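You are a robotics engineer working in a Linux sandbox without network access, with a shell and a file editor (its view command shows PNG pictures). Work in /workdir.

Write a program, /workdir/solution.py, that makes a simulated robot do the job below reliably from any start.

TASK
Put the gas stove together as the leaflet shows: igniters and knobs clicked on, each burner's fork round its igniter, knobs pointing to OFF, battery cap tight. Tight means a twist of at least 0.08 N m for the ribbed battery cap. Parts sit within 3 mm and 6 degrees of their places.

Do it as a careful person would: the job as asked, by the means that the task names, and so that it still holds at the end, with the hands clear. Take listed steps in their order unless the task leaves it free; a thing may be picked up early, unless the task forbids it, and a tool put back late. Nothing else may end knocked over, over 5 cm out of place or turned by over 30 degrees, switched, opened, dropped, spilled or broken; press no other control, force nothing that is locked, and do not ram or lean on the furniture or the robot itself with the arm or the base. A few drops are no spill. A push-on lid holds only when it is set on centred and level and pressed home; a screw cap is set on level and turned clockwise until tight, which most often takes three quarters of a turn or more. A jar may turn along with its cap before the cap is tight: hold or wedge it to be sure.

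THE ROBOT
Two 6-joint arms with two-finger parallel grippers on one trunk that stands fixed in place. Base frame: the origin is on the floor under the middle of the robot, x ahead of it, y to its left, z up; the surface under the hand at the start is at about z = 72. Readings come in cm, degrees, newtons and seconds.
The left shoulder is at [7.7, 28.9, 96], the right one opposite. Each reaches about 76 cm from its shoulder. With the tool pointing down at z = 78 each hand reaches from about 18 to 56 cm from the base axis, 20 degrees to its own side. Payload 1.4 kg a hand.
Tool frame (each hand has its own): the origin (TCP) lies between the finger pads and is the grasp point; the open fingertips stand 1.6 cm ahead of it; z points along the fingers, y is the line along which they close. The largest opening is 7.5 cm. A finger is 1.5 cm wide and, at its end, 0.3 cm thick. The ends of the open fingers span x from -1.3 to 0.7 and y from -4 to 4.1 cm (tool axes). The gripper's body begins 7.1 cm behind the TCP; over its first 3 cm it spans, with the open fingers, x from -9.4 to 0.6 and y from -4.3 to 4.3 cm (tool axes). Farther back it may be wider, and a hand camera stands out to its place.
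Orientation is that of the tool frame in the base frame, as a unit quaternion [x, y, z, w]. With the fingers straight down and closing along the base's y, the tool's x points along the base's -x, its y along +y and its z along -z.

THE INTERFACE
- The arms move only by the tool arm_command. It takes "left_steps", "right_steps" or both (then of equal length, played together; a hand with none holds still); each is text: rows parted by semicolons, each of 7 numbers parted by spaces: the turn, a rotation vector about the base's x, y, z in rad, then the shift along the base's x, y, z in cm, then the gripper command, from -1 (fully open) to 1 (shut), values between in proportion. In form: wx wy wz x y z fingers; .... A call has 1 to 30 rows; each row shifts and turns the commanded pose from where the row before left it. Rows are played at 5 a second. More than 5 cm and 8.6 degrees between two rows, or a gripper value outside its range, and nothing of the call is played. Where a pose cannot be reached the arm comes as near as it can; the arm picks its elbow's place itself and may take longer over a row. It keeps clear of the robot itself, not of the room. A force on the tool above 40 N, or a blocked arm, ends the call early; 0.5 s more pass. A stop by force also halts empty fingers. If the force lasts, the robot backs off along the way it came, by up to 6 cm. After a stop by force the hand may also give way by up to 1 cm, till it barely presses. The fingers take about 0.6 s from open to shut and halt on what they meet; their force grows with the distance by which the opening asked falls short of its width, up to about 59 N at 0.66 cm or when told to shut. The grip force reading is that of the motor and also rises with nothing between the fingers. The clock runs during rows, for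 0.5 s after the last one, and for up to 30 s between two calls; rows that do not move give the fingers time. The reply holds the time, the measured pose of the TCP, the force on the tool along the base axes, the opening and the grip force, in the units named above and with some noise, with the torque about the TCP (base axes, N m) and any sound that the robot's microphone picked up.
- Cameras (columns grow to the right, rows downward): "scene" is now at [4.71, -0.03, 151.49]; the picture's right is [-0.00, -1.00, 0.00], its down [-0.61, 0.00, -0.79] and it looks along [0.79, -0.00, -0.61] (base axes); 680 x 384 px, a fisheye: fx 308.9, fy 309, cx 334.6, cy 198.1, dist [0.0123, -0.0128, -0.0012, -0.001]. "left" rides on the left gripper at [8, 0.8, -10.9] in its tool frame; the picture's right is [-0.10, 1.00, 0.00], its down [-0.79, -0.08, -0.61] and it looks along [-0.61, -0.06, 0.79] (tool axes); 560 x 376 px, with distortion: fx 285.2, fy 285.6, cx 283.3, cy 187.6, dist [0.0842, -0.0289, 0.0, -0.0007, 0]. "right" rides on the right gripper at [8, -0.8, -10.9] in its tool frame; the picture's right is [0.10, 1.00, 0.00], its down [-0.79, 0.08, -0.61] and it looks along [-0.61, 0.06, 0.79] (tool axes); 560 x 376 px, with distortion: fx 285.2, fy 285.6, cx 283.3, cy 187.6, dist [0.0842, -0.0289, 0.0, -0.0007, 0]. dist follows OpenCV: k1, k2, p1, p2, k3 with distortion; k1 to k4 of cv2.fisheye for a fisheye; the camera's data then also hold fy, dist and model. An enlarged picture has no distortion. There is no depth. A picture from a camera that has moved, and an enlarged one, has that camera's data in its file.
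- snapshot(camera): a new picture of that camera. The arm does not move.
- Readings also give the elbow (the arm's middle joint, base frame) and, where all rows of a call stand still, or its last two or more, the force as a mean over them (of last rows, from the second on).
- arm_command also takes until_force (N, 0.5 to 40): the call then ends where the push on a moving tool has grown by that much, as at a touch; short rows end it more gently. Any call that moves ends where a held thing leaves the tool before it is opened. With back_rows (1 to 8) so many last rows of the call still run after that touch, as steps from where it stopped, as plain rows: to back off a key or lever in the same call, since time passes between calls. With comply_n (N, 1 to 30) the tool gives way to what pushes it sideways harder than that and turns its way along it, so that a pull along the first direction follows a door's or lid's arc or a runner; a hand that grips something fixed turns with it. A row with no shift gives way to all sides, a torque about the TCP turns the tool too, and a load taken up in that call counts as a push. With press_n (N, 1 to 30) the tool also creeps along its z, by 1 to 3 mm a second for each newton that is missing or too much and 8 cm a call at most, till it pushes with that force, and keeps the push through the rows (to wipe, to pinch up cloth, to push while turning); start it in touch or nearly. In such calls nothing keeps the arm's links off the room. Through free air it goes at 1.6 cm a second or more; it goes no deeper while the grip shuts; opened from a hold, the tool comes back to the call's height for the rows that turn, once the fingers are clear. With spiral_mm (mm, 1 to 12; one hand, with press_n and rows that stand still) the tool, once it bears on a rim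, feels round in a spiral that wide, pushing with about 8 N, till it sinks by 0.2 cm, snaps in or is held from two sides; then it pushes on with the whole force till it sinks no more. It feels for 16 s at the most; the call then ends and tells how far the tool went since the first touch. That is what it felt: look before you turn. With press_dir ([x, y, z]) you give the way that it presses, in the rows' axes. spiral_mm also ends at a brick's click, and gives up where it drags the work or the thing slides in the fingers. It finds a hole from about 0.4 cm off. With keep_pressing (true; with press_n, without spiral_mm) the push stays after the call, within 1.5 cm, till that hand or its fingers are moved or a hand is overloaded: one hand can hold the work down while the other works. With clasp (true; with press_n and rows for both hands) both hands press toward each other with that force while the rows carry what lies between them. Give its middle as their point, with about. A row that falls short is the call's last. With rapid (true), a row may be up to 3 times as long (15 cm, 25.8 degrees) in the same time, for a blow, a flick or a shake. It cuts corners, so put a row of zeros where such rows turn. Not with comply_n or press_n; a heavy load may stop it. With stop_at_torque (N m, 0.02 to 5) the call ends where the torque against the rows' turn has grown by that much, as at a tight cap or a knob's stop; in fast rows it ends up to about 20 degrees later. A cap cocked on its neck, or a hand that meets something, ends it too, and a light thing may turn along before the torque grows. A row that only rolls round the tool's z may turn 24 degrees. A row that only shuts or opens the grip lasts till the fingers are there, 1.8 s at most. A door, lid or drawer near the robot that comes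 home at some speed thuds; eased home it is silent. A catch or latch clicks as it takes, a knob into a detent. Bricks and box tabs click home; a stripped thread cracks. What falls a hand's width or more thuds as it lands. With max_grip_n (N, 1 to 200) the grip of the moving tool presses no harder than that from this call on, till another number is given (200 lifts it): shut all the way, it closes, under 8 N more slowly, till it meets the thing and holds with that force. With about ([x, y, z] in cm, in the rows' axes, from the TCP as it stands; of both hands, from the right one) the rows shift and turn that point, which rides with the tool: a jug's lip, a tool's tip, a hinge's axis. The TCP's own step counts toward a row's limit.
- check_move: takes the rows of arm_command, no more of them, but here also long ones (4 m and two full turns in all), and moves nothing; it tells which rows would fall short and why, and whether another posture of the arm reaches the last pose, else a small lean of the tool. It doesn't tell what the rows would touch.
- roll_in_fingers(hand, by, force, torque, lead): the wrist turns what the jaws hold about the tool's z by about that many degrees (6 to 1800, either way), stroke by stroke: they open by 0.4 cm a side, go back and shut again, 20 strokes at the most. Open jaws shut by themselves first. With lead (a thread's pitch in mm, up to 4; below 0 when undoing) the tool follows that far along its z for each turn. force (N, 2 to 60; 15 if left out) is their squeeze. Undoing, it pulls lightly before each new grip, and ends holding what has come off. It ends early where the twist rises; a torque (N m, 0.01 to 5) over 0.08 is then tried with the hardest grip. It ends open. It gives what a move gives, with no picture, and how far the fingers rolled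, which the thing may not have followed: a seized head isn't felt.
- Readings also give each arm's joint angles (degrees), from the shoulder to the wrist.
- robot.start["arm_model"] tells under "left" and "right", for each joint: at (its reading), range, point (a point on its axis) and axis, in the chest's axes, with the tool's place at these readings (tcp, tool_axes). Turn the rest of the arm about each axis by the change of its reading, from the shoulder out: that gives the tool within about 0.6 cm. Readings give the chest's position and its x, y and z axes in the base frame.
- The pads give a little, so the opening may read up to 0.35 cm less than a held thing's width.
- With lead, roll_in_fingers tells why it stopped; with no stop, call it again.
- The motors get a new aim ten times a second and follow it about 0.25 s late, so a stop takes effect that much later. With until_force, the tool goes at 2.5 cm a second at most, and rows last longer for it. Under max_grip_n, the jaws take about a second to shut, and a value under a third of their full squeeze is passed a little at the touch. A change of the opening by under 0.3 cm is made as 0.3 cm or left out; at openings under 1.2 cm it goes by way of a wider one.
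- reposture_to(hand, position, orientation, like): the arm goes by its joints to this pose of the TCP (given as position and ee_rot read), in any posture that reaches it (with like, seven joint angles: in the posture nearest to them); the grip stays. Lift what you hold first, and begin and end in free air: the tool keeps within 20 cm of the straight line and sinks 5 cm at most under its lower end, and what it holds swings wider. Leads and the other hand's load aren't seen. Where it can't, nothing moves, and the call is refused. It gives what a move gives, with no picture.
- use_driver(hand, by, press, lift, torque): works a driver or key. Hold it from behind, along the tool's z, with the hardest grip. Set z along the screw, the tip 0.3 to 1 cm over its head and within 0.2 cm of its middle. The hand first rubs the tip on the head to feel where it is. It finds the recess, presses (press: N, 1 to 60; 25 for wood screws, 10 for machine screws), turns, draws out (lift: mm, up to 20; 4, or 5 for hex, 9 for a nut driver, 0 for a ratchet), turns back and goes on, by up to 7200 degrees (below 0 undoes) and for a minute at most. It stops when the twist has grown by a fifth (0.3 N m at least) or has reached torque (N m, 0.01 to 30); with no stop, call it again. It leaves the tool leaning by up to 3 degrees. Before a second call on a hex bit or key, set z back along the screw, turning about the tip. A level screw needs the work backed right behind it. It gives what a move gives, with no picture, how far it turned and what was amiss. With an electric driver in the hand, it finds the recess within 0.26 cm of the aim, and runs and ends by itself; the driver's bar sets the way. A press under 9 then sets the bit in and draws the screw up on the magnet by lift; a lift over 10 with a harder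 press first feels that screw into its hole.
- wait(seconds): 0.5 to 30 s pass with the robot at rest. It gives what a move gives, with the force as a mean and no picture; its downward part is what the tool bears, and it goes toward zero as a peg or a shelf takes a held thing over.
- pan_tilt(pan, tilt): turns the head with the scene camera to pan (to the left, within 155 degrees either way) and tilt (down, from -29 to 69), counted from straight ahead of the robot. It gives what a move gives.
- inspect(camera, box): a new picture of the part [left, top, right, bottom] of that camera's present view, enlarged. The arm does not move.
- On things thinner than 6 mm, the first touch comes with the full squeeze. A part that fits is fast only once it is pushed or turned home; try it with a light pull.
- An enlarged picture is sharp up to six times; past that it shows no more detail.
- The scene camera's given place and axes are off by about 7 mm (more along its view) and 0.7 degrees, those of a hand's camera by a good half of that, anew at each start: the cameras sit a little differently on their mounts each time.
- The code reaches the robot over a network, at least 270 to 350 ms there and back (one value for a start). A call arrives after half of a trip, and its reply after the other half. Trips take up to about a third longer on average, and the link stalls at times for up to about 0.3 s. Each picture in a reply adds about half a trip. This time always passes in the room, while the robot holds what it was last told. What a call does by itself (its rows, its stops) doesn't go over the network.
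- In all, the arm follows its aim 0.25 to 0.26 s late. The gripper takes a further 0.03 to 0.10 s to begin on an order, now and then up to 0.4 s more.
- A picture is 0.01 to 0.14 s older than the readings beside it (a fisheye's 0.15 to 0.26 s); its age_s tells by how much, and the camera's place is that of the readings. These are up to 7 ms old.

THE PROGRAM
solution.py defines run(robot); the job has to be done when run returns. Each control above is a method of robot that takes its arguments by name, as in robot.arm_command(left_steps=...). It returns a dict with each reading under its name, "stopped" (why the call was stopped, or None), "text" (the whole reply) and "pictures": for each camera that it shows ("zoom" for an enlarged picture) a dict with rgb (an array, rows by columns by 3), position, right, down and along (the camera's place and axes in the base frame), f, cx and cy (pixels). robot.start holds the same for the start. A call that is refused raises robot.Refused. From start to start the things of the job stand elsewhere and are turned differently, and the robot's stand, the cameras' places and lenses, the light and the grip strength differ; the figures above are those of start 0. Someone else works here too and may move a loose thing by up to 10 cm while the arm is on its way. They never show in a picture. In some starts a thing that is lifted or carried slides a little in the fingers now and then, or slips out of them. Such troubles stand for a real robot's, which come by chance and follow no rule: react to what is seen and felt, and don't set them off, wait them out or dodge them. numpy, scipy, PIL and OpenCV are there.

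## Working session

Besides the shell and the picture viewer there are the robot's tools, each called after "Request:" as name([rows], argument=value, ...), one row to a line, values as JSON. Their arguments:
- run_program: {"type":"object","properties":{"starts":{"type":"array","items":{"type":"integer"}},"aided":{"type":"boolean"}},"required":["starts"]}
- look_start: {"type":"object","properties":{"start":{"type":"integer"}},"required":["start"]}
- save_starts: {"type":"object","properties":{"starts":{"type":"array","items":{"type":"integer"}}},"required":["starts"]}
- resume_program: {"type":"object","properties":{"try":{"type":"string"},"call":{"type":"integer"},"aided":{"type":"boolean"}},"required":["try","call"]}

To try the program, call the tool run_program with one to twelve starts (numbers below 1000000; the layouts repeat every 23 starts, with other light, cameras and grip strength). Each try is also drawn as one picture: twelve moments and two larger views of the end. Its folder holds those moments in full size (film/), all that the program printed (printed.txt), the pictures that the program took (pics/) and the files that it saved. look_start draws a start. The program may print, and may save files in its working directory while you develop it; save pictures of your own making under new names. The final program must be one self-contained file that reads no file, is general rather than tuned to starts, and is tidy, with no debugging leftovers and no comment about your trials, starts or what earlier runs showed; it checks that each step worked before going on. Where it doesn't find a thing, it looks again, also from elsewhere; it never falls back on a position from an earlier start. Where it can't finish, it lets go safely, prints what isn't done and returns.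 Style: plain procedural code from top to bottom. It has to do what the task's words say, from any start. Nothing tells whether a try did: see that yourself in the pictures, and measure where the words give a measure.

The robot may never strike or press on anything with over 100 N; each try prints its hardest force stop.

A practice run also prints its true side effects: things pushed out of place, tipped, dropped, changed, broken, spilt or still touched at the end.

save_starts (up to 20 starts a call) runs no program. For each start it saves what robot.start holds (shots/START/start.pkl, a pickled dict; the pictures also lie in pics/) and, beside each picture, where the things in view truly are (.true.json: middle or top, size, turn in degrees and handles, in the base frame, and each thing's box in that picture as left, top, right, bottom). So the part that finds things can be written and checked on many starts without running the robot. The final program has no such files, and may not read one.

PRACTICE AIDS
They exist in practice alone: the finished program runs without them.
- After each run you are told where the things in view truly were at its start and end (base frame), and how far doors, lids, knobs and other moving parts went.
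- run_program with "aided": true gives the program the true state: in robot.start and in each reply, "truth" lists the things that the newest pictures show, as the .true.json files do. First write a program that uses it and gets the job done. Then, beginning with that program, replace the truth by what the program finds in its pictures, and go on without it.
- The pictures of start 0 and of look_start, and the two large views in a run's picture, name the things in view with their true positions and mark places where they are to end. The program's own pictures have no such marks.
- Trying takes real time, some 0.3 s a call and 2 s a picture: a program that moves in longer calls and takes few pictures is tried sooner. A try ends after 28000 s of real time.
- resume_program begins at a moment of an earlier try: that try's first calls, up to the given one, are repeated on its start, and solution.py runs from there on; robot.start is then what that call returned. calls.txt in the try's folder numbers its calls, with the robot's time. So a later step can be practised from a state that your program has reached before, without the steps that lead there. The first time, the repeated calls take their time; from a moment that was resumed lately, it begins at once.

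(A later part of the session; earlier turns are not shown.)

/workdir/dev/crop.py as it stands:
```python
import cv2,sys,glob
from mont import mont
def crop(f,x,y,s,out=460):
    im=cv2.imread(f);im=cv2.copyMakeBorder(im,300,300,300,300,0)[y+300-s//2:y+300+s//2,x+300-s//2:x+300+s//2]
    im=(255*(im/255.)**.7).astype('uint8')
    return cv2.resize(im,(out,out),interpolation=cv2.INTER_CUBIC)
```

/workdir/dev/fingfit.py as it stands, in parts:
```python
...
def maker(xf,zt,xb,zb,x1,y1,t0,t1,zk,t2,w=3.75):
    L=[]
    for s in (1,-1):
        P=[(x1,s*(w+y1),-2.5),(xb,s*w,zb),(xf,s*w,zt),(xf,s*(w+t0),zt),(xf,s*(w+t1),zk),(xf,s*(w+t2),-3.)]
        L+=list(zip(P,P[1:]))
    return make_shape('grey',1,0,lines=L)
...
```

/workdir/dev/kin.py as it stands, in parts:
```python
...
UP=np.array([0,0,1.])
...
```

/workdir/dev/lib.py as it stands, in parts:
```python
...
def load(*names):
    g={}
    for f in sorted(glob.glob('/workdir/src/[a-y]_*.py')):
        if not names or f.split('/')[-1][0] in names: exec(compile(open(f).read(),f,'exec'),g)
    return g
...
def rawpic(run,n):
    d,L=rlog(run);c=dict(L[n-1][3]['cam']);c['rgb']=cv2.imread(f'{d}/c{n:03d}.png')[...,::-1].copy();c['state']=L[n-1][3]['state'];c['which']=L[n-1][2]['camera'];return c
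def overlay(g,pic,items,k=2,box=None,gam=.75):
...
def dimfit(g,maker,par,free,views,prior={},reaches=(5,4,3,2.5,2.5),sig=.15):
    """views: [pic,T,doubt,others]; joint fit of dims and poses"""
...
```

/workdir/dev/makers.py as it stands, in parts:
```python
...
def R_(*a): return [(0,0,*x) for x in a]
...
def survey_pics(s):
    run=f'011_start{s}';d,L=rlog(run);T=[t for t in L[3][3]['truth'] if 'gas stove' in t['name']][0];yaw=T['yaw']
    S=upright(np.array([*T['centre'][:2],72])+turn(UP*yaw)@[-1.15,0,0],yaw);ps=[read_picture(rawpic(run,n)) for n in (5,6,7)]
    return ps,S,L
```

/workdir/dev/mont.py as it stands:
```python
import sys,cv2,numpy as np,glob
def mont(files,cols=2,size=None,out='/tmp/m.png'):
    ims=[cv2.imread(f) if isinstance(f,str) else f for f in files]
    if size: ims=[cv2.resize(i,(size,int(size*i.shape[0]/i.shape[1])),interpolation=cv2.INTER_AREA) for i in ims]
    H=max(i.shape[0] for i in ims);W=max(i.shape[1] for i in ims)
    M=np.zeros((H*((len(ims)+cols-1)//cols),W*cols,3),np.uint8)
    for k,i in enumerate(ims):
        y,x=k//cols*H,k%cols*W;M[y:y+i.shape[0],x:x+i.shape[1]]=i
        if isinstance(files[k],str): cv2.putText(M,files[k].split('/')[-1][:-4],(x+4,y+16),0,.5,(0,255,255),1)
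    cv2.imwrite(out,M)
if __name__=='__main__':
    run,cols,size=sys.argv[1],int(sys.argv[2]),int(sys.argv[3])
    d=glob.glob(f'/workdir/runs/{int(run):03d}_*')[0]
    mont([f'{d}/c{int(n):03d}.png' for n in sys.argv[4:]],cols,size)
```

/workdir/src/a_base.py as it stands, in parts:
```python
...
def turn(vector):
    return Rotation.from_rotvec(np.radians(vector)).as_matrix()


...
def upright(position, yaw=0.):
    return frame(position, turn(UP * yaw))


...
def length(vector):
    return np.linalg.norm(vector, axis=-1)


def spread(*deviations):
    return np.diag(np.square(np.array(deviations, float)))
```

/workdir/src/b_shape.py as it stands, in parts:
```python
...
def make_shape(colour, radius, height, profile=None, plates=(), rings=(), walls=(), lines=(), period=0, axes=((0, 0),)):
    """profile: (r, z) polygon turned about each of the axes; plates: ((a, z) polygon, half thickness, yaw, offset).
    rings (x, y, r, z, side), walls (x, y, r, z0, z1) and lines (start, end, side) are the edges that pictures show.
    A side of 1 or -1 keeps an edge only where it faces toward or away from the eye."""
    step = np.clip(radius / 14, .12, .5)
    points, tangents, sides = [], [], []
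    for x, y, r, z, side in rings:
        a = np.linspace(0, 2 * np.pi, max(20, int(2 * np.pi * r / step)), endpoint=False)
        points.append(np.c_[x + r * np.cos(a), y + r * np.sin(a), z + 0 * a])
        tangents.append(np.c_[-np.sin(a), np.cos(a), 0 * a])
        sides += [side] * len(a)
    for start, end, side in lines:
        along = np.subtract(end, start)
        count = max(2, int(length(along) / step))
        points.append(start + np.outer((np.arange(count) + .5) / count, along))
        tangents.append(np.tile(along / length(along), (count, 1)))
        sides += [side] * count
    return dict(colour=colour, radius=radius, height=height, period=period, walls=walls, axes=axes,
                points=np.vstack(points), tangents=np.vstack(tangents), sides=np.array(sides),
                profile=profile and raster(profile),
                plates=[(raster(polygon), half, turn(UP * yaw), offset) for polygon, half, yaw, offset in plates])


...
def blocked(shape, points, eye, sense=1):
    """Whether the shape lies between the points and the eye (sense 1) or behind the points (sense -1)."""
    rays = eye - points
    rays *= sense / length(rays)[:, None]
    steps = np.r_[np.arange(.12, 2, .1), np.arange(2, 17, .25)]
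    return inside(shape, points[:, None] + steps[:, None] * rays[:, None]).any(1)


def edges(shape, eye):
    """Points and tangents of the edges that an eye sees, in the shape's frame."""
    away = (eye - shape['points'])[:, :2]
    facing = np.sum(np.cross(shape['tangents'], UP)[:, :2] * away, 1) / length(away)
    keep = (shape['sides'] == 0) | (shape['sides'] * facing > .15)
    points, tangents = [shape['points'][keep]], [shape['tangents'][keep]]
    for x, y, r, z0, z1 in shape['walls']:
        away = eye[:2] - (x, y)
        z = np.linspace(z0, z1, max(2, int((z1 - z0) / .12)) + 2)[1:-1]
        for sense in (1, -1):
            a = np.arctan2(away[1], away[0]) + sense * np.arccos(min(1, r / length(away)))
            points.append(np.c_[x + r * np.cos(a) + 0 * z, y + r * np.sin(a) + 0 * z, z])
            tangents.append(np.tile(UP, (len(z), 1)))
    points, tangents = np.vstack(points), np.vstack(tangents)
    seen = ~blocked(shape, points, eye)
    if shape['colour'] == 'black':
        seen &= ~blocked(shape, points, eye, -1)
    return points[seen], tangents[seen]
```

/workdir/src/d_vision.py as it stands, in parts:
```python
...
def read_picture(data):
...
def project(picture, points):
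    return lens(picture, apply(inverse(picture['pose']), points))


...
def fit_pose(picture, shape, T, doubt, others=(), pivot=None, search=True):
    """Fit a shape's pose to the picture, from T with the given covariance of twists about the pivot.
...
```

View /tmp/m.png

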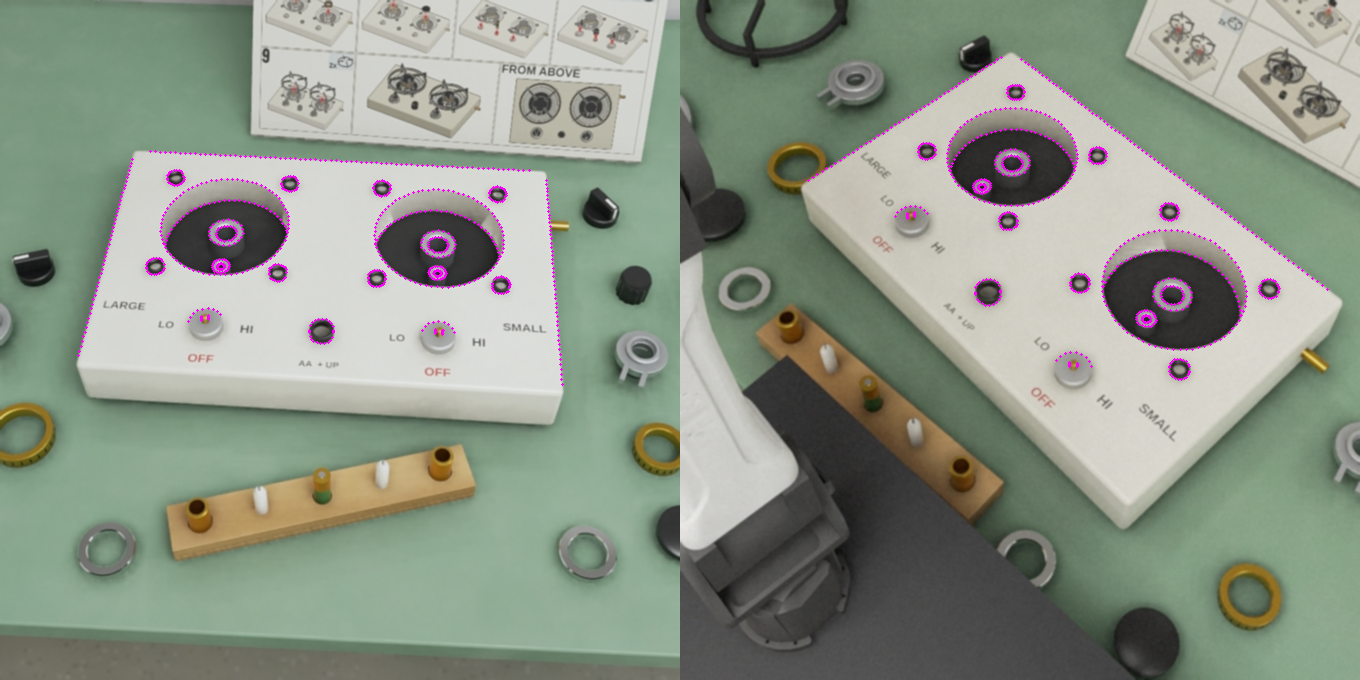

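```bash
cd /workdir/dev; cat > t2.py <<'EOF'
from makers import *
E=pickle.load(open('/tmp/E.pkl','rb'));SV={}
for s in E:
    ps,S,L=survey_pics(s)
    for p in ps:p['pose']=E[s]@p['pose']
    SV[s]=(ps,[t for n in (3,4,5,6) for t in L[n][3]['truth']])
def svviews(name,sh,starts=(0,1,2,3,4,5,6,7,8)):
    o=[]
    for s in starts:
        ps,tr=SV[s];done=[]
        for t in tr:
            if t['name']!=name or t['centre'] in done:continue
            done.append(t['centre']);p=min(ps,key=lambda p:length(project(p,t['centre'])-340))
            T=upright([*t['centre'][:2],t['foot_top_z'][0]],t['yaw']);C=spread(.15,.15,3,.6,.6,.08);T,q,_=fit_pose(p,sh,T,C);o.append([p,T,C,()])
    return o
def closeups(ns,sh,xy,yaw=-90,z=72):
    o=[]
    for n in ns:
        p=read_picture(rawpic(5,n));C=spread(2.5,2.5,8,1.3,1.3,1.3);best=None
        T=upright([*xy,z],yaw)
        for i in range(3):T,q,_=fit_pose(p,sh,T,C*.25**i)
        o.append([p,T,spread(3,3,8,1,1,1),()])
    return o
def do(name,maker,par,ns,xy,yaw=-90,free=None,z=72):
    sh=maker(**par);v=closeups(ns,sh,xy,yaw,z)+svviews(name,sh);print(name)
    for i in range(2): dimfit(g,maker,par,free or list(par),v)
    return [overlay(g,a[0],[(maker(**par),a[1])],box=340) for a in v[:len(ns)+(len(ns)<2)]]
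if __name__=='__main__':
    im=[]
    im+=do('small flame ring',flame,dict(r=2.25,ri=1.6),(22,26),(46.8,-23.9))
    im+=do('large flame ring',flame,dict(r=2.85,ri=2.2),(80,84),(49.2,33))
    im+=do('small burner cap',cap,dict(r=2.35,z0=.5,z1=1.25),(30,34),(36.7,-22.2))
    im+=do('large burner cap',cap,dict(r=2.95,z0=.5,z1=1.25),(88,92),(37.1,31.5))
    im+=do('chrome knob bezel',bezel,dict(r=2.3,ri=1.55),(38,42),(39.3,-14.3))
    im+=do('drip ring',drip,dict(r=6.8,rc=5.7,ri=4.2,h=1.8,zi=.1),(46,50),(44.8,-42.6))
    im+=do('small burner head',head,dict(r=2.3,z1=2.2,rc=1.55,zc=2.6,rci=1.15,rb=.95,fl=3.7,fi=.65,fo=1.1),(18,),(56.9,-28.3),-82)
    im+=do('large burner head',head,dict(r=2.9,z1=2.2,rc=2.15,zc=2.6,rci=1.75,rb=.95,fl=4.3,fi=.65,fo=1.1),(76,),(58.4,33.6),-64)
    mont(im,4)
EOF
time python3 t2.py
```

```text
small flame ring
  rms [0.38, 0.56, 0.36, 0.38, 0.38, 0.33, 0.38, 0.38, 0.39, 0.37, 0.43] r=2.236(5) ri=1.596(5)
  rms [0.38, 0.58, 0.37, 0.37, 0.36, 0.33, 0.38, 0.42, 0.39, 0.38, 0.44] r=2.237(5) ri=1.597(5)
large flame ring
  rms [0.53, 0.62, 0.41, 0.37, 0.39, 0.35, 0.36, 0.45, 0.35, 0.38, 0.44] r=2.833(4) ri=2.202(4)
  rms [0.54, 0.58, 0.42, 0.38, 0.4, 0.34, 0.35, 0.45, 0.33, 0.38, 0.42] r=2.833(4) ri=2.201(4)
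small burner cap
  rms [0.28, 0.43, 0.36, 0.38, 0.36, 0.43, 0.44, 0.4, 0.55, 0.42, 0.49] r=2.305(9) z0=0.771(104) z1=1.044(104)
  rms [0.09, 0.42, 0.12, 0.14, 0.18, 0.21, 0.11, 0.16, 0.1, 0.16, 0.1] r=2.347(5) z0=0.908(102) z1=0.909(102)
large burner cap
  rms [0.17, 0.18, 0.06, 0.09, 0.07, 0.09, 0.08, 0.08, 0.09, 0.08, 0.08] r=2.923(7) z0=0.501(101) z1=1.252(100)
  rms [0.18, 0.17, 0.07, 0.09, 0.08, 0.08, 0.08, 0.07, 0.07, 0.09, 0.1] r=2.923(7) z0=0.501(101) z1=1.252(100)
chrome knob bezel
  rms [0.22, 0.95, 0.51, 0.37, 0.63, 0.42, 0.53, 0.43, 0.37, 0.43, 0.25, 0.5, 0.66, 0.42] r=2.241(4) ri=1.533(4)
  rms [0.22, 1.08, 0.54, 0.38, 0.52, 0.45, 0.53, 0.42, 0.35, 0.4, 0.27, 0.49, 0.59, 0.45] r=2.238(4) ri=1.534(4)
drip ring
  rms [0.35, 0.71, 0.32, 0.31, 0.24, 0.26, 0.67, 0.29, 0.36, 0.25, 0.3, 0.29, 0.56, 0.27] r=6.790(9) rc=5.673(8) ri=4.566(7) h=1.558(91) zi=0.509(92)
  rms [0.35, 0.6, 0.3, 0.34, 0.27, 0.26, 0.67, 0.26, 0.32, 0.23, 0.31, 0.29, 0.63, 0.27] r=6.793(9) rc=5.674(8) ri=4.565(7) h=1.554(91) zi=0.512(92)
small burner head
  rms [0.24, 0.15, 0.17, 0.18, 0.17, 0.12, 0.18, 0.17, 0.19, 0.21] r=2.294(7) z1=2.291(15) rc=1.270(14) zc=2.600(150) rci=1.133(7) rb=0.942(10) fl=3.653(21) fi=0.622(10) fo=1.081(9)
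  rms [0.22, 0.15, 0.17, 0.19, 0.15, 0.12, 0.19, 0.18, 0.18, 0.21] r=2.293(7) z1=2.295(14) rc=1.265(14) zc=2.600(150) rci=1.133(7) rb=0.935(9) fl=3.653(21) fi=0.622(10) fo=1.080(9)
large burner head
  rms [0.3, 0.17, 0.14, 0.19, 0.16, 0.2, 0.21, 0.16, 0.14, 0.19] r=2.879(6) z1=2.610(12) rc=1.796(14) zc=2.600(150) rci=1.948(7) rb=0.946(8) fl=4.231(32) fi=0.614(13) fo=1.080(12)
  rms [0.3, 0.14, 0.15, 0.18, 0.15, 0.17, 0.17, 0.14, 0.12, 0.17] r=2.878(6) z1=2.614(12) rc=1.796(150) zc=2.600(150) rci=1.951(7) rb=0.946(8) fl=4.227(32) fi=0.615(13) fo=1.078(12)
real	0m28.859s
user	0m30.731s
sys	0m0.884s
```

View /tmp/m.png

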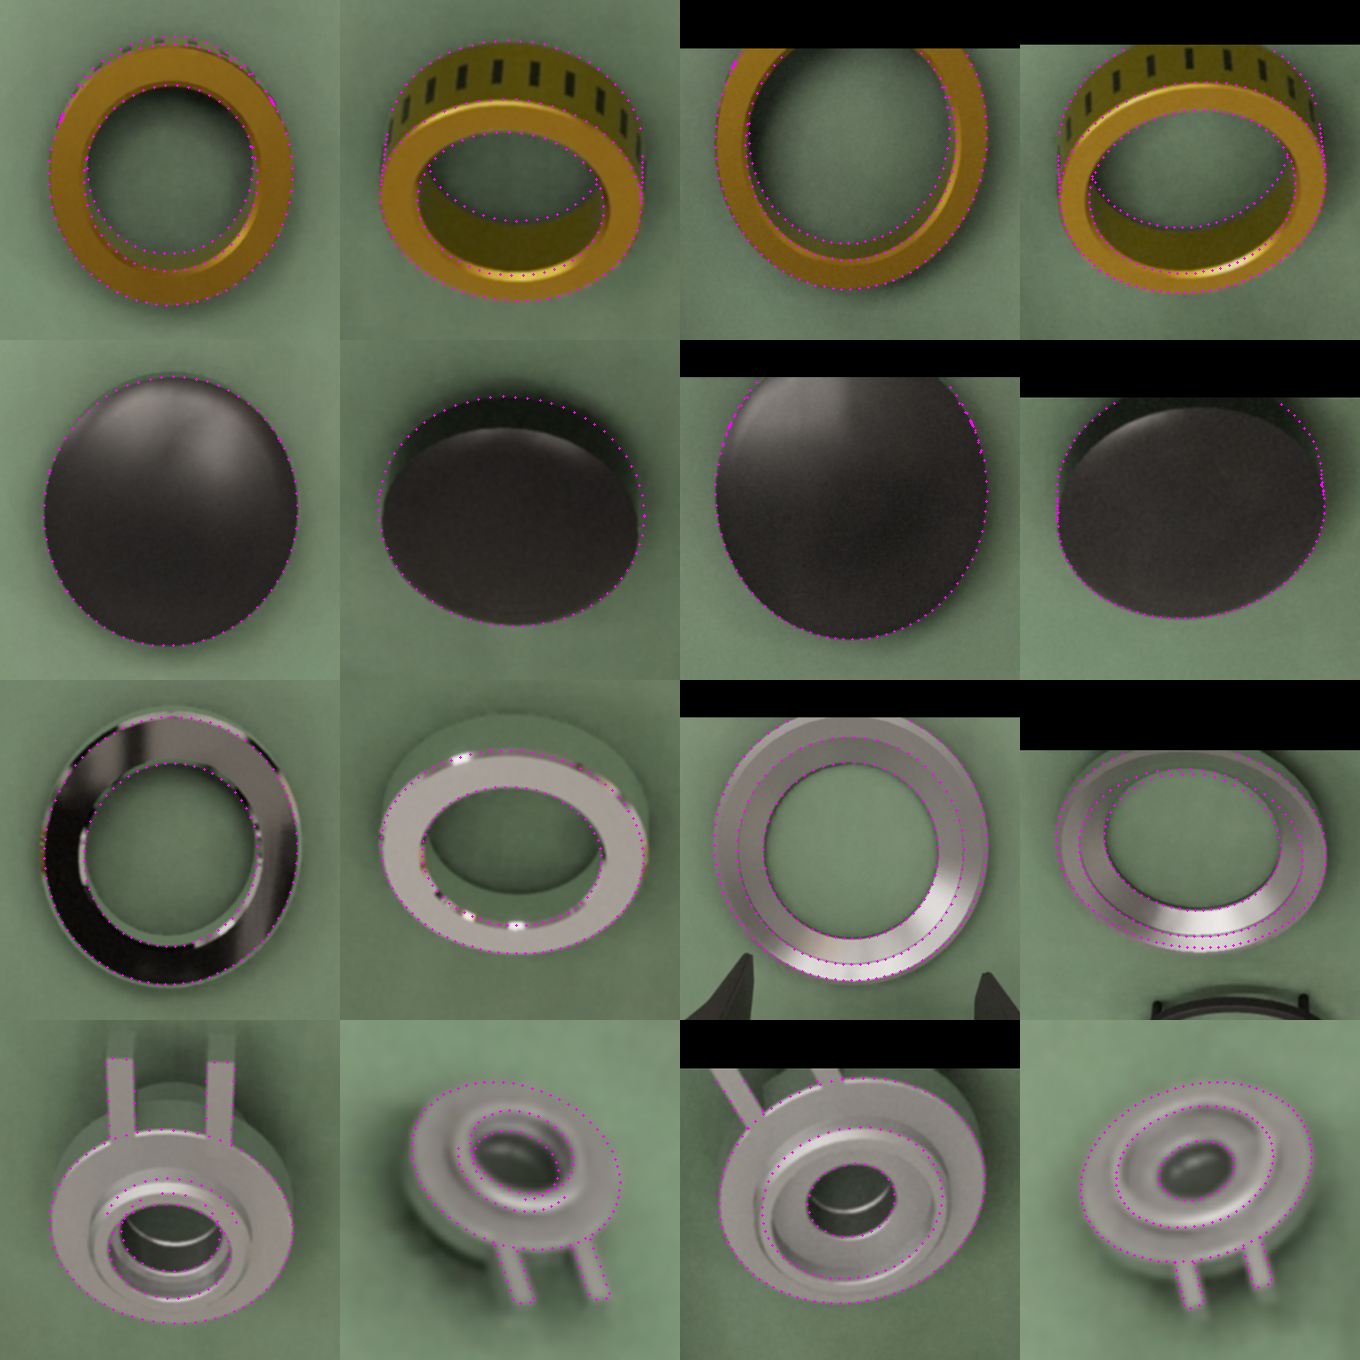

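```bash
cd /workdir/dev; python3 -c "
from crop import *
d='/workdir/runs/005_start0/c%03d.png'
mont([crop(d%54,285,100,320,660),crop(d%50,325,275,210,660),crop(d%66,400,110,330,660),crop(d%100,280,187,375,660)],2)"
```

```text
(no output)
```

View /tmp/m.png

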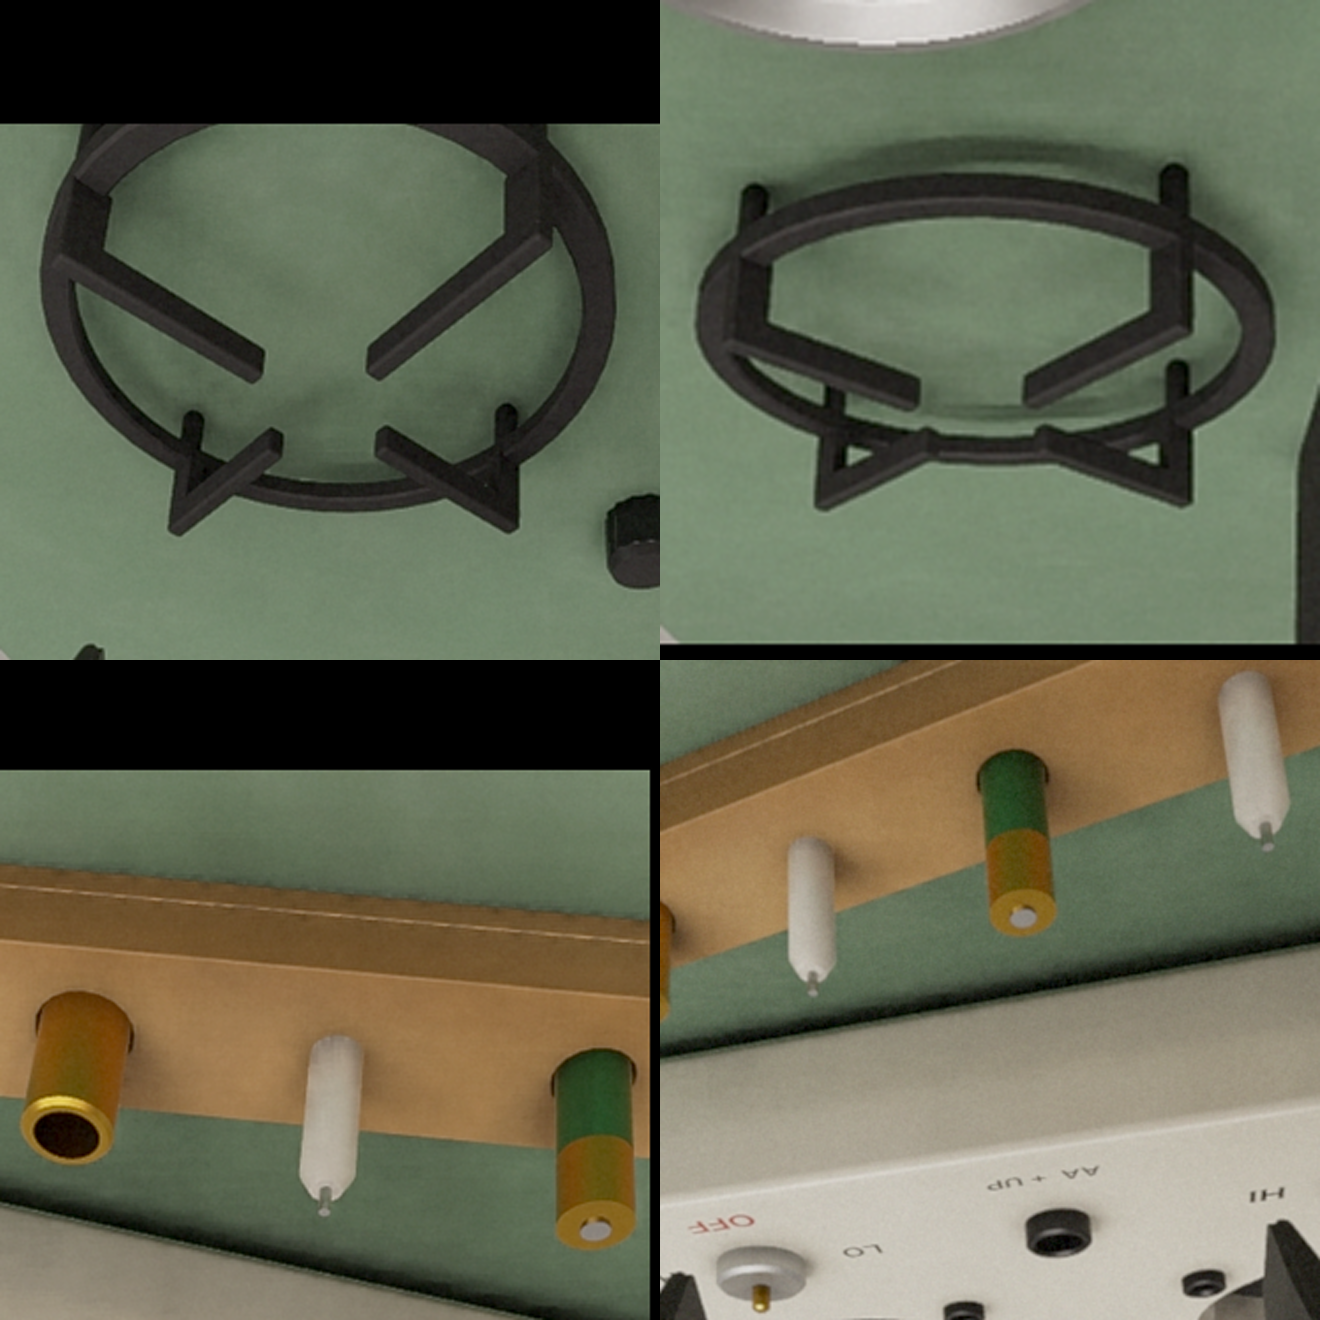

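```bash
cd /workdir/src; python3 - <<'EOF'
s=open('b_shape.py').read()
s=s.replace('''    points, tangents = [shape['points'][keep]], [shape['tangents'][keep]]
''','''    points, tangents = [shape['points'][keep]], [shape['tangents'][keep]]
''')
s=s.replace('''    if shape['colour'] == 'black':
        seen &= ~blocked(shape, points, eye, -1)
''','''    if shape['colour'] == 'black':
        painted = np.r_[shape['painted'][keep], np.zeros(len(points) - keep.sum(), bool)]
        seen &= painted | ~blocked(shape, points, eye, -1)
''')
s=s.replace('''sides=np.array(sides),
''','''
                sides=np.array([side or 0 for side in sides]), painted=np.array([side is None for side in sides]),
''').replace("np.vstack(tangents), \n","np.vstack(tangents),\n")
s=s.replace('''only where it faces toward or away from the eye."""''','''only where it faces toward or away from the eye. Of a black shape
    only the outline shows, and its painted lines, whose side is None."""''')
open('b_shape.py','w').write(s)
EOF
cd ../dev; cat >> makers.py <<'EOF'
def plate_lines(P,half,yaw,closed=False):
    R=turn(UP*yaw);L=[((a[0],s*half,a[1]),(b[0],s*half,b[1])) for a,b in zip(P,P[1:]) for s in (1,-1)]+[((a,-half,z),(a,half,z)) for a,z in P[1:-1]]
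    return [(R@a,R@b,0) for a,b in L]
def knob(r,hb,fl,ft,sw,sl,z1,z2,s0,h=2.6):
    P=[(-fl,hb),(-fl,h),(fl,h),(fl,hb)];L=plate_lines(P,ft,90)
    for s in (sw,-sw): L+=[((s,-sl,h+.01),(s,-s0,h+.01),None),((s,-fl-.03,z1),(s,-fl-.03,z2),None)]
    L+=[((-sw,-s0,h+.01),(sw,-s0,h+.01),None)]
    return make_shape('black',1.8,2.6,[(0,0),(r,0),(r,hb),(0,hb)],[([(-fl,.5),(-fl,h),(fl,h),(fl,.5)],ft,90,0)],R_((r,0,0),(r,hb,0)),R_((r,0,hb)),L,period=360)
def support(ro,ri,z0,z1,pi,pt,za,zb,po,pn,fr,fo=7.849,h=4.9):
    P=[(po,z1),(po,h),(pi,h),(pi,za),(pn,zb),(pn,z1)];L=[];pl=[];W=[];Rg=R_((ro,z0,0),(ro,z1,0),(ri,z0,0),(ri,z1,0))
    for y in (45,135,225,315):
        L+=plate_lines(P,pt,y);pl+=[(P,pt,y,0),([(fo-.3,0),(fo+.3,0),(fo+.3,z1),(fo-.3,z1)],.3,y,0)];x,v=fo*np.cos(np.radians(y)),fo*np.sin(np.radians(y));W.append((x,v,fr,.3,z0))
    return make_shape('black',6.5,4.9,[(ri,z0),(ro,z0),(ro,z1),(ri,z1)],pl,Rg,W,L,period=90)
def igniter(r,z1,rt,z2,z0=.8,rp=.28,h=4.8):
    return make_shape('white',.5,h,[(0,0),(rp,0),(rp,z0),(r,z0),(r,z1),(rt,z2),(.1,z2),(.1,h),(0,h)],rings=R_((r,z0,1),(rt,z2,-1)),walls=R_((r,z0,z1),(.09,z2+.1,h)))
def rack(a,b,h):
    P=[(-a,-b),(a,-b),(a,b),(-a,b),(-a,-b)]
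    return make_shape('brass',11,1.8,plates=[([(-a,0),(a,0),(a,h),(-a,h)],b,0,0)],lines=[((*p,z),(*q,z),s) for p,q in zip(P,P[1:]) for z,s in ((0,1),(h,-1))],period=180)
EOF
cat > t3.py <<'EOF'
from t2 import *
im=[]
im+=do('black pan support',support,dict(ro=8.25,ri=7.45,z0=1.7,z1=2.3,pi=2.3,pt=.25,za=4.1,zb=4.1,po=8.25,pn=7.45,fr=.35),(54,50),(64.9,-43.3),-92)
# knobs and battery cap from start 0
ps,tr=SV[0]
def onplane(p,uv,z):
    d=p['pose'][:3,:3]@np.r_[(np.array(uv)-p['middle'])/p['focus'],1];return p['pose'][:3,3]+d*(z-p['pose'][2,3])/d[2]
def manual(sh,n,uv,yaw,z=72):
    p=read_picture(rawpic(5,n));X=onplane(p,uv,z+sh['height']/2);T=upright([*X[:2],z],yaw)
    for i in range(3):T,q,_=fit_pose(p,sh,T,spread(2,2,10,.5,.5,.5)*.3**i)
    return [p,T,spread(2,2,8,1,1,1),()]
def do2(maker,par,L,free=None):
    sh=maker(**par);v=[manual(sh,*a) for a in L]
    for i in range(2): dimfit(g,maker,par,free or list(par),v)
    return [overlay(g,a[0],[(maker(**par),a[1])],box=340) for a in v]
im+=do2(knob,dict(r=1.8,hb=1.,fl=1.6,ft=.45,sw=.15,sl=1.5,z1=1.2,z2=2.45,s0=.2),[(58,(195,255),-75),(76,(352,285),-130),(54,(508,110),-75)])
im+=do2(bcap,dict(r=1.4,rt=1.15,z1=2.3),[(62,(130,225),0),(54,(437,200),0)])
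par=dict(a=11.5,b=1.8,h=1.8);v=svviews('green igniter battery',make_shape('brass',1,1,rings=R_((1,1,0))))
for a in v:
    t=[t for s in SV for t in SV[s][1] if t['name']=='green igniter battery' and any(p is a[0] for p in SV[s][0])][0];a[1]=upright([*t['centre'][:2],72],t['yaw']);a[1]=fit_pose(a[0],rack(**par),a[1],a[2])[0]
for i in range(2):dimfit(g,rack,par,['a','b','h'],v,sig=.4)
im.append(overlay(g,v[0][0],[(rack(**par),v[0][1])],box=340))
im+=do2(tube,dict(r=.9,ri=.65),[(66,(270,125),0,72.6)])
im+=do2(battery,dict(r=.7,zc=3.,h=4.85),[(100,(292,110),0,72.6),(96,(290,85),0,72.6)])
im+=do2(igniter,dict(r=.5,z1=3.8,rt=.25,z2=4.3),[(66,(400,115),0,73),(100,(178,135),0,73),(100,(430,45),0,73)])
mont(im,4)
EOF
time python3 t3.py
```

```text
black pan support
  rms [0.22, 0.26, 0.11, 0.13, 0.14, 0.12, 0.16, 0.16, 0.11, 0.12, 0.13, 0.12, 0.13, 0.18] ro=8.273(6) ri=7.370(7) z0=1.750(12) z1=2.377(12) pi=2.220(9) pt=0.283(5) za=4.071(17) zb=4.072(21) po=8.239(9) pn=7.208(15) fr=0.389(4)
  rms [0.21, 0.27, 0.11, 0.13, 0.14, 0.12, 0.16, 0.17, 0.11, 0.12, 0.13, 0.12, 0.13, 0.17] ro=8.274(6) ri=7.369(7) z0=1.751(12) z1=2.376(12) pi=2.220(9) pt=0.284(5) za=4.072(17) zb=4.073(21) po=8.239(9) pn=7.206(15) fr=0.389(4)
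  rms [0.26, 0.27, 0.21] r=1.786(13) hb=0.939(31) fl=1.604(32) ft=0.450(150) sw=0.171(6) sl=1.500(150) z1=1.200(150) z2=2.450(150) s0=0.146(38)
  rms [0.24, 0.27, 0.23] r=1.783(13) hb=0.917(32) fl=1.583(31) ft=0.450(150) sw=0.170(6) sl=1.500(150) z1=1.200(150) z2=2.450(150) s0=0.140(37)
  rms [0.63, 0.34] r=1.491(20) rt=1.306(47) z1=2.406(33)
  rms [0.51, 0.34] r=1.494(20) rt=1.318(47) z1=2.402(34)
  rms [0.06, 0.09, 0.21, 0.04, 0.11, 0.21, 0.05, 0.08, 0.14] a=11.863(42) b=1.891(47) h=0.619(194)
  rms [0.05, 0.04, 0.1, 0.04, 0.06, 0.06, 0.05, 0.04, 0.07] a=11.906(42) b=1.976(47) h=0.268(193)
  rms [0.35] r=0.927(15) ri=0.681(17)
  rms [0.36] r=0.936(15) ri=0.689(17)
  rms [0.37, 0.48] r=0.699(16) zc=3.041(73) h=4.847(96)
  rms [0.39, 0.35] r=0.678(15) zc=3.315(70) h=4.823(94)
  rms [0.14, 0.17, 0.16] r=0.510(10) z1=3.800(150) rt=0.319(21) z2=4.214(80)
  rms [0.13, 0.15, 0.12] r=0.510(10) z1=3.800(150) rt=0.325(24) z2=4.204(81)
real	0m22.845s
user	0m23.777s
sys	0m0.663s
```

View /tmp/m.png

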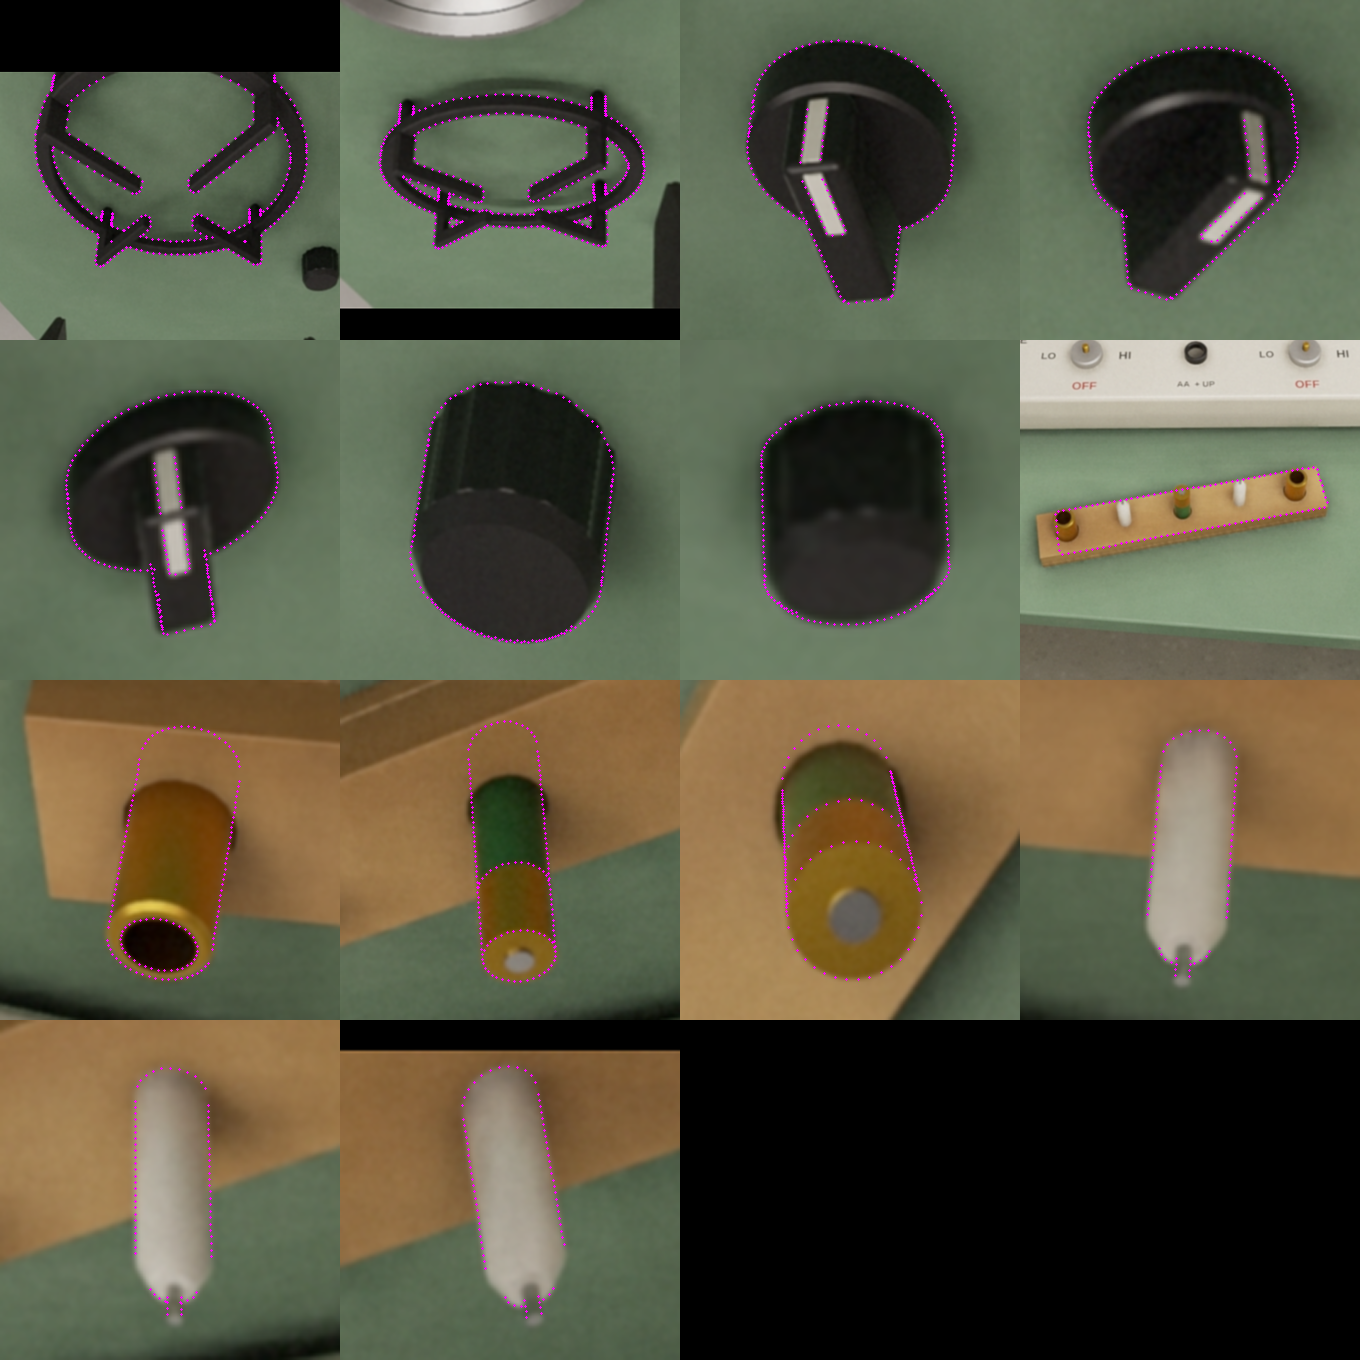

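```bash
cd /workdir/src; cat > c_parts.py <<'EOF'
def centred(*items):
    return [(0, 0, *item) for item in items]


def box(a0, a1, z0, z1):
    return [(a0, z0), (a1, z0), (a1, z1), (a0, z1)]


def path(corners, side=0):
    return [(start, end, side) for start, end in zip(corners, corners[1:])]


def plate_edges(outline, half, yaw):
    lines = [line for y in (half, -half) for line in path([(a, y, z) for a, z in outline])]
    lines += [((a, -half, z), (a, half, z), 0) for a, z in outline[1:-1]]
    return [(turn(UP * yaw) @ start, turn(UP * yaw) @ end, side) for start, end, side in lines]


# The stove's frame: x to its right, y to its back, the origin on the table under its middle.
TOP, BURNER_X, BURNER_Y, PANEL_Y, FOOT = 6., 10., 3.72, -8.088, 5.55
IGNITER_Y = {-1: BURNER_Y - 3.76, 1: BURNER_Y - 3.165}


def stove_shape():
    rings = [(0, PANEL_Y, 1.035, TOP, 1), (0, PANEL_Y, 1.035, TOP + .74, -1)]
    walls = [(0, PANEL_Y, 1.035, TOP + .1, TOP + .64)]
    for side in (-1, 1):
        x, y = side * BURNER_X, BURNER_Y
        rings += [(x, y, 5.966, TOP, 0), (x, y, 5.966, 3, -1), (x, y, 1.613, 4.955, 0), (x, y, .955, 4.805, 0),
                  (x, IGNITER_Y[side], .807, 4.565, 0), (x, IGNITER_Y[side], .34, 4.465, 0),
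                  (x, PANEL_Y, 1.455, TOP + .71, -1)]
        walls.append((x, PANEL_Y, .3, TOP + .9, TOP + 1.7))
        for foot in [(x + a, y + b, .778) for a in (-FOOT, FOOT) for b in (-FOOT, FOOT)]:
            rings += [(*foot, TOP, 1), (*foot, TOP + .455, -1)]
            walls.append((*foot, TOP + .05, TOP + .4))
    rim = path([(20.39, -12, 5.9), (20.39, 12, 5.9)], -1) + path([(19, 13, 5.9), (-19, 13, 5.9)], -1)
    rim += path([(-20.39, 12, 5.9), (-20.39, -12, 5.9)], -1)
    well = [(0, 0), (9.2, 0), (9.2, TOP), (5.97, TOP), (5.97, 3), (1.61, 3), (1.61, 4.95), (1.1, 4.95), (1.1, 3), (0, 3)]
    return make_shape('light', 23, TOP, well, [(box(-20.4, 20.4, 0, TOP), 9.2 + 3.8, 0, -16), ], rings, walls, rim, 360,
                      ((-BURNER_X, BURNER_Y), (BURNER_X, BURNER_Y)))


def head_shape(r):
    fork = [line for side in (1, -1) for line in path(
        [(side * .62, .1 - r, 2.3), (side * .62, -1.37 - r, 2.3), (side * 1.08, -1.37 - r, 2.3), (side * 1.08, .3 - r, 2.3)])]
    profile = [(.95, 0), (1.5, 0), (1.5, 1.3), (r, 1.3), (r, 2.3), (r - .75, 2.3), (r - .75, 2.6), (r - .95, 2.8),
               (r - 1.15, 2.8), (r - 1.15, 2.3), (.95, 2.3)]
    return make_shape('light', r, 2.8, profile, [(box(r - .3, r + 1.37, 1.3, 2.3), .23, -90, y) for y in (.85, -.85)],
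                      centred((r, 2.3, 0), (r - 1.16, 2.8, 0), (.94, 2.3, 0)), lines=fork, period=360)


def flame_ring_shape(r):
    return make_shape('brass', r, 1.3, box(r - .635, r, 0, 1.3), walls=centred((r, 0, 1.3)),
                      rings=centred((r - .02, 1.3, 0), (r - .635, 1.2, 1), (r, 0, 1), (r - .635, 0, -1)))


def cap_shape(r):
    return make_shape('black', r, 1.5, [(0, 0), (r - .9, 0), (r - .9, .5), (r, .5), (r, 1.25), (0, 1.5)],
                      rings=centred((r, 1.25, 0), (r, .5, 0)), walls=centred((r, .5, 1.25)))


def knob_shape():
    fin = [(-1.59, .92), (-1.59, 2.6), (1.59, 2.6), (1.59, .92)]
    pointer = path([(.17, -1.5, 2.61), (.17, -.14, 2.61), (-.17, -.14, 2.61), (-.17, -1.5, 2.61)], None)
    pointer += [((x, -1.62, 1.2), (x, -1.62, 2.45), None) for x in (.17, -.17)]
    return make_shape('black', 1.785, 2.6, box(0, 1.785, 0, .92), [(box(-1.59, 1.59, .5, 2.6), .45, 90, 0)],
                      centred((1.785, 0, 0), (1.785, .92, 0)), centred((1.785, 0, .92)),
                      plate_edges(fin, .45, 90) + pointer, 360)


def support_shape():
    prong = [(8.24, 2.38), (8.24, 4.9), (2.22, 4.9), (2.22, 4.07), (7.21, 4.07), (7.21, 2.38)]
    yaws = (45, 135, 225, 315)
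    plates = [(outline, half, yaw, 0) for yaw in yaws for outline, half in ((prong, .284), (box(7.52, 8.18, 0, 2), .33))]
    return make_shape('black', 8.27, 4.9, box(7.37, 8.274, 1.75, 2.38), plates,
                      centred(*[(r, z, 0) for r in (7.37, 8.274) for z in (1.75, 2.38)]),
                      [(x, y, .39, .3, 1.75) for x in (-FOOT, FOOT) for y in (-FOOT, FOOT)],
                      [line for yaw in yaws for line in plate_edges(prong, .284, yaw)], 90)


def fingers_shape(opening):
    outline = [(-4.32, .167, -2.54), (-.84, 0, 1.48), (.47, 0, 1.56), (.47, .29, 1.56), (.47, .77, -1.1), (.47, 1.59, -3.04)]
    return make_shape('light', 1, 0, lines=[line for side in (1, -1) for line in
                                            path([(x, side * (opening / 2 + y), z) for x, y, z in outline])])


RACK_CORNERS = [(-12, -2), (12, -2), (12, 2), (-12, 2), (-12, -2)]
SHAPES = {
    'stove': stove_shape(),
    'rack': make_shape('brass', 11, 1.8, plates=[(box(-12, 12, 0, 1.8), 2, 0, 0)], period=180,
                       lines=path([(*c, 1.8) for c in RACK_CORNERS]) + path([(*c, 0) for c in RACK_CORNERS], 1)),
    'igniter': make_shape('light', .5, 4.8, [(0, 0), (.28, 0), (.28, .8), (.5, .8), (.5, 3.75), (.3, 4.25), (.1, 4.25),
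                                             (.1, 4.8), (0, 4.8)],
                          rings=centred((.5, .8, 1), (.3, 4.25, -1)), walls=centred((.5, .8, 3.75), (.09, 4.35, 4.8))),
    'mixer tube': make_shape('brass', .9, 4, box(.66, .9, 0, 4), walls=centred((.9, .1, 3.9)),
                             rings=centred((.88, 3.97, -1), (.66, 4, 0), (.9, .1, 1))),
    'battery': make_shape('brass', .7, 5, box(0, .7, 0, 4.85), walls=centred((.7, 0, 4.85)),
                          rings=centred((.7, 4.85, 0), (.7, 3.2, 1), (.7, 0, 1))),
    'drip ring': make_shape('light', 6.8, 1.8, [(4.56, 0), (4.9, 0), (6.8, 1.5), (6.8, 1.8), (5.67, 1.4), (4.56, .3)],
                            rings=centred((6.79, 1.8, 0), (5.67, 1.4, -1), (4.56, .3, 0))),
    'large burner head': head_shape(2.893), 'small burner head': head_shape(2.293),
    'large flame ring': flame_ring_shape(2.835), 'small flame ring': flame_ring_shape(2.235),
    'large burner cap': cap_shape(2.925), 'small burner cap': cap_shape(2.325),
    'bezel': make_shape('light', 2.3, .8, box(1.535, 2.28, 0, .8), rings=centred((2.24, .8, 0), (1.535, .8, 0))),
    'knob': knob_shape(),
    'battery cap': make_shape('black', 1.45, 2.6, [(0, 0), (1.45, 0), (1.45, 2.35), (1.27, 2.6), (0, 2.6)],
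                              rings=centred((1.45, 0, 0), (1.45, 2.35, 0), (1.27, 2.6, 0)), walls=centred((1.45, 0, 2.35))),
    'pan support': support_shape(),
}


EOF
sed -i "s/\[(box(-20.4, 20.4, 0, TOP), 9.2 + 3.8, 0, -16), \]/[(box(-20.4, 20.4, 0, TOP), 5, 0, -8)]/" c_parts.py
cd ../dev; cat > t4.py <<'EOF'
from t2 import *
def classes(p):
    rgb=p['rgb']+2;gr=(rgb[...,1]>1.1*rgb[...,0])&(rgb[...,1]>1.05*rgb[...,2]);tb=np.median(rgb[gr],0);n=np.log(rgb/tb);return n[...,0]-n[...,1],n[...,2]-n[...,1],n[...,1],tb
ims=[]
for p in [SV[0][0][2],SV[5][0][0],read_picture(rawpic(5,65)),read_picture(rawpic(5,41))]:
    a,b,l,tb=classes(p);print(tb)
    ims.append(np.clip(np.dstack([128+b*300,128+l*90,60+a*400]),0,255).astype('uint8'))
    H,W=a.shape
mont(ims,2,600)
p=SV[0][0][2];a,b,l,tb=classes(p)
for t in SV[0][1][:16]:
    r=t['size'][0]/2-.5;u=project(p,np.array(t['centre'])+[[r*np.cos(k),r*np.sin(k),t['size'][2]/2-.2] for k in np.arange(0,6.2,.3)]).astype(int)
    if (u>0).all() and (u<680).all(): print(t['name'],[np.percentile(x[u[:,1],u[:,0]],[10,50,90]).round(2) for x in (a,b,l)])
EOF
python3 t4.py
```

```text
[103.613106 127.92955   96.383484]
[101.407166 128.52802  103.64129 ]
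[114.90053 138.71207 103.6549 ]
[112.39288 135.69638 102.27657]
brass mixer tube [array([0.71, 1.08, 1.25]), array([-1.2 , -1.08, -0.75]), array([-2.91, -2.53, -1.27])]
drip ring [array([0.17, 0.23, 0.26]), array([0.15, 0.22, 0.27]), array([-0.34, -0.2 ,  0.59])]
small burner head [array([0.13, 0.24, 0.25]), array([0.13, 0.22, 0.24]), array([-0.31, -0.17, -0.06])]
small flame ring [array([0.48, 0.58, 0.6 ]), array([-1.37, -1.27, -0.98]), array([-0.66, -0.55, -0.5 ])]
small burner cap [array([0.26, 0.29, 0.31]), array([0.2 , 0.23, 0.25]), array([-1.64, -1.57, -0.43])]
black pan support [array([-0.01,  0.  ,  0.25]), array([-0.02, -0.  ,  0.17]), array([-1.55, -0.05,  0.  ])]
chrome knob bezel [array([0.22, 0.27, 0.28]), array([0.17, 0.19, 0.21]), array([-0.51, -0.3 , -0.08])]
```

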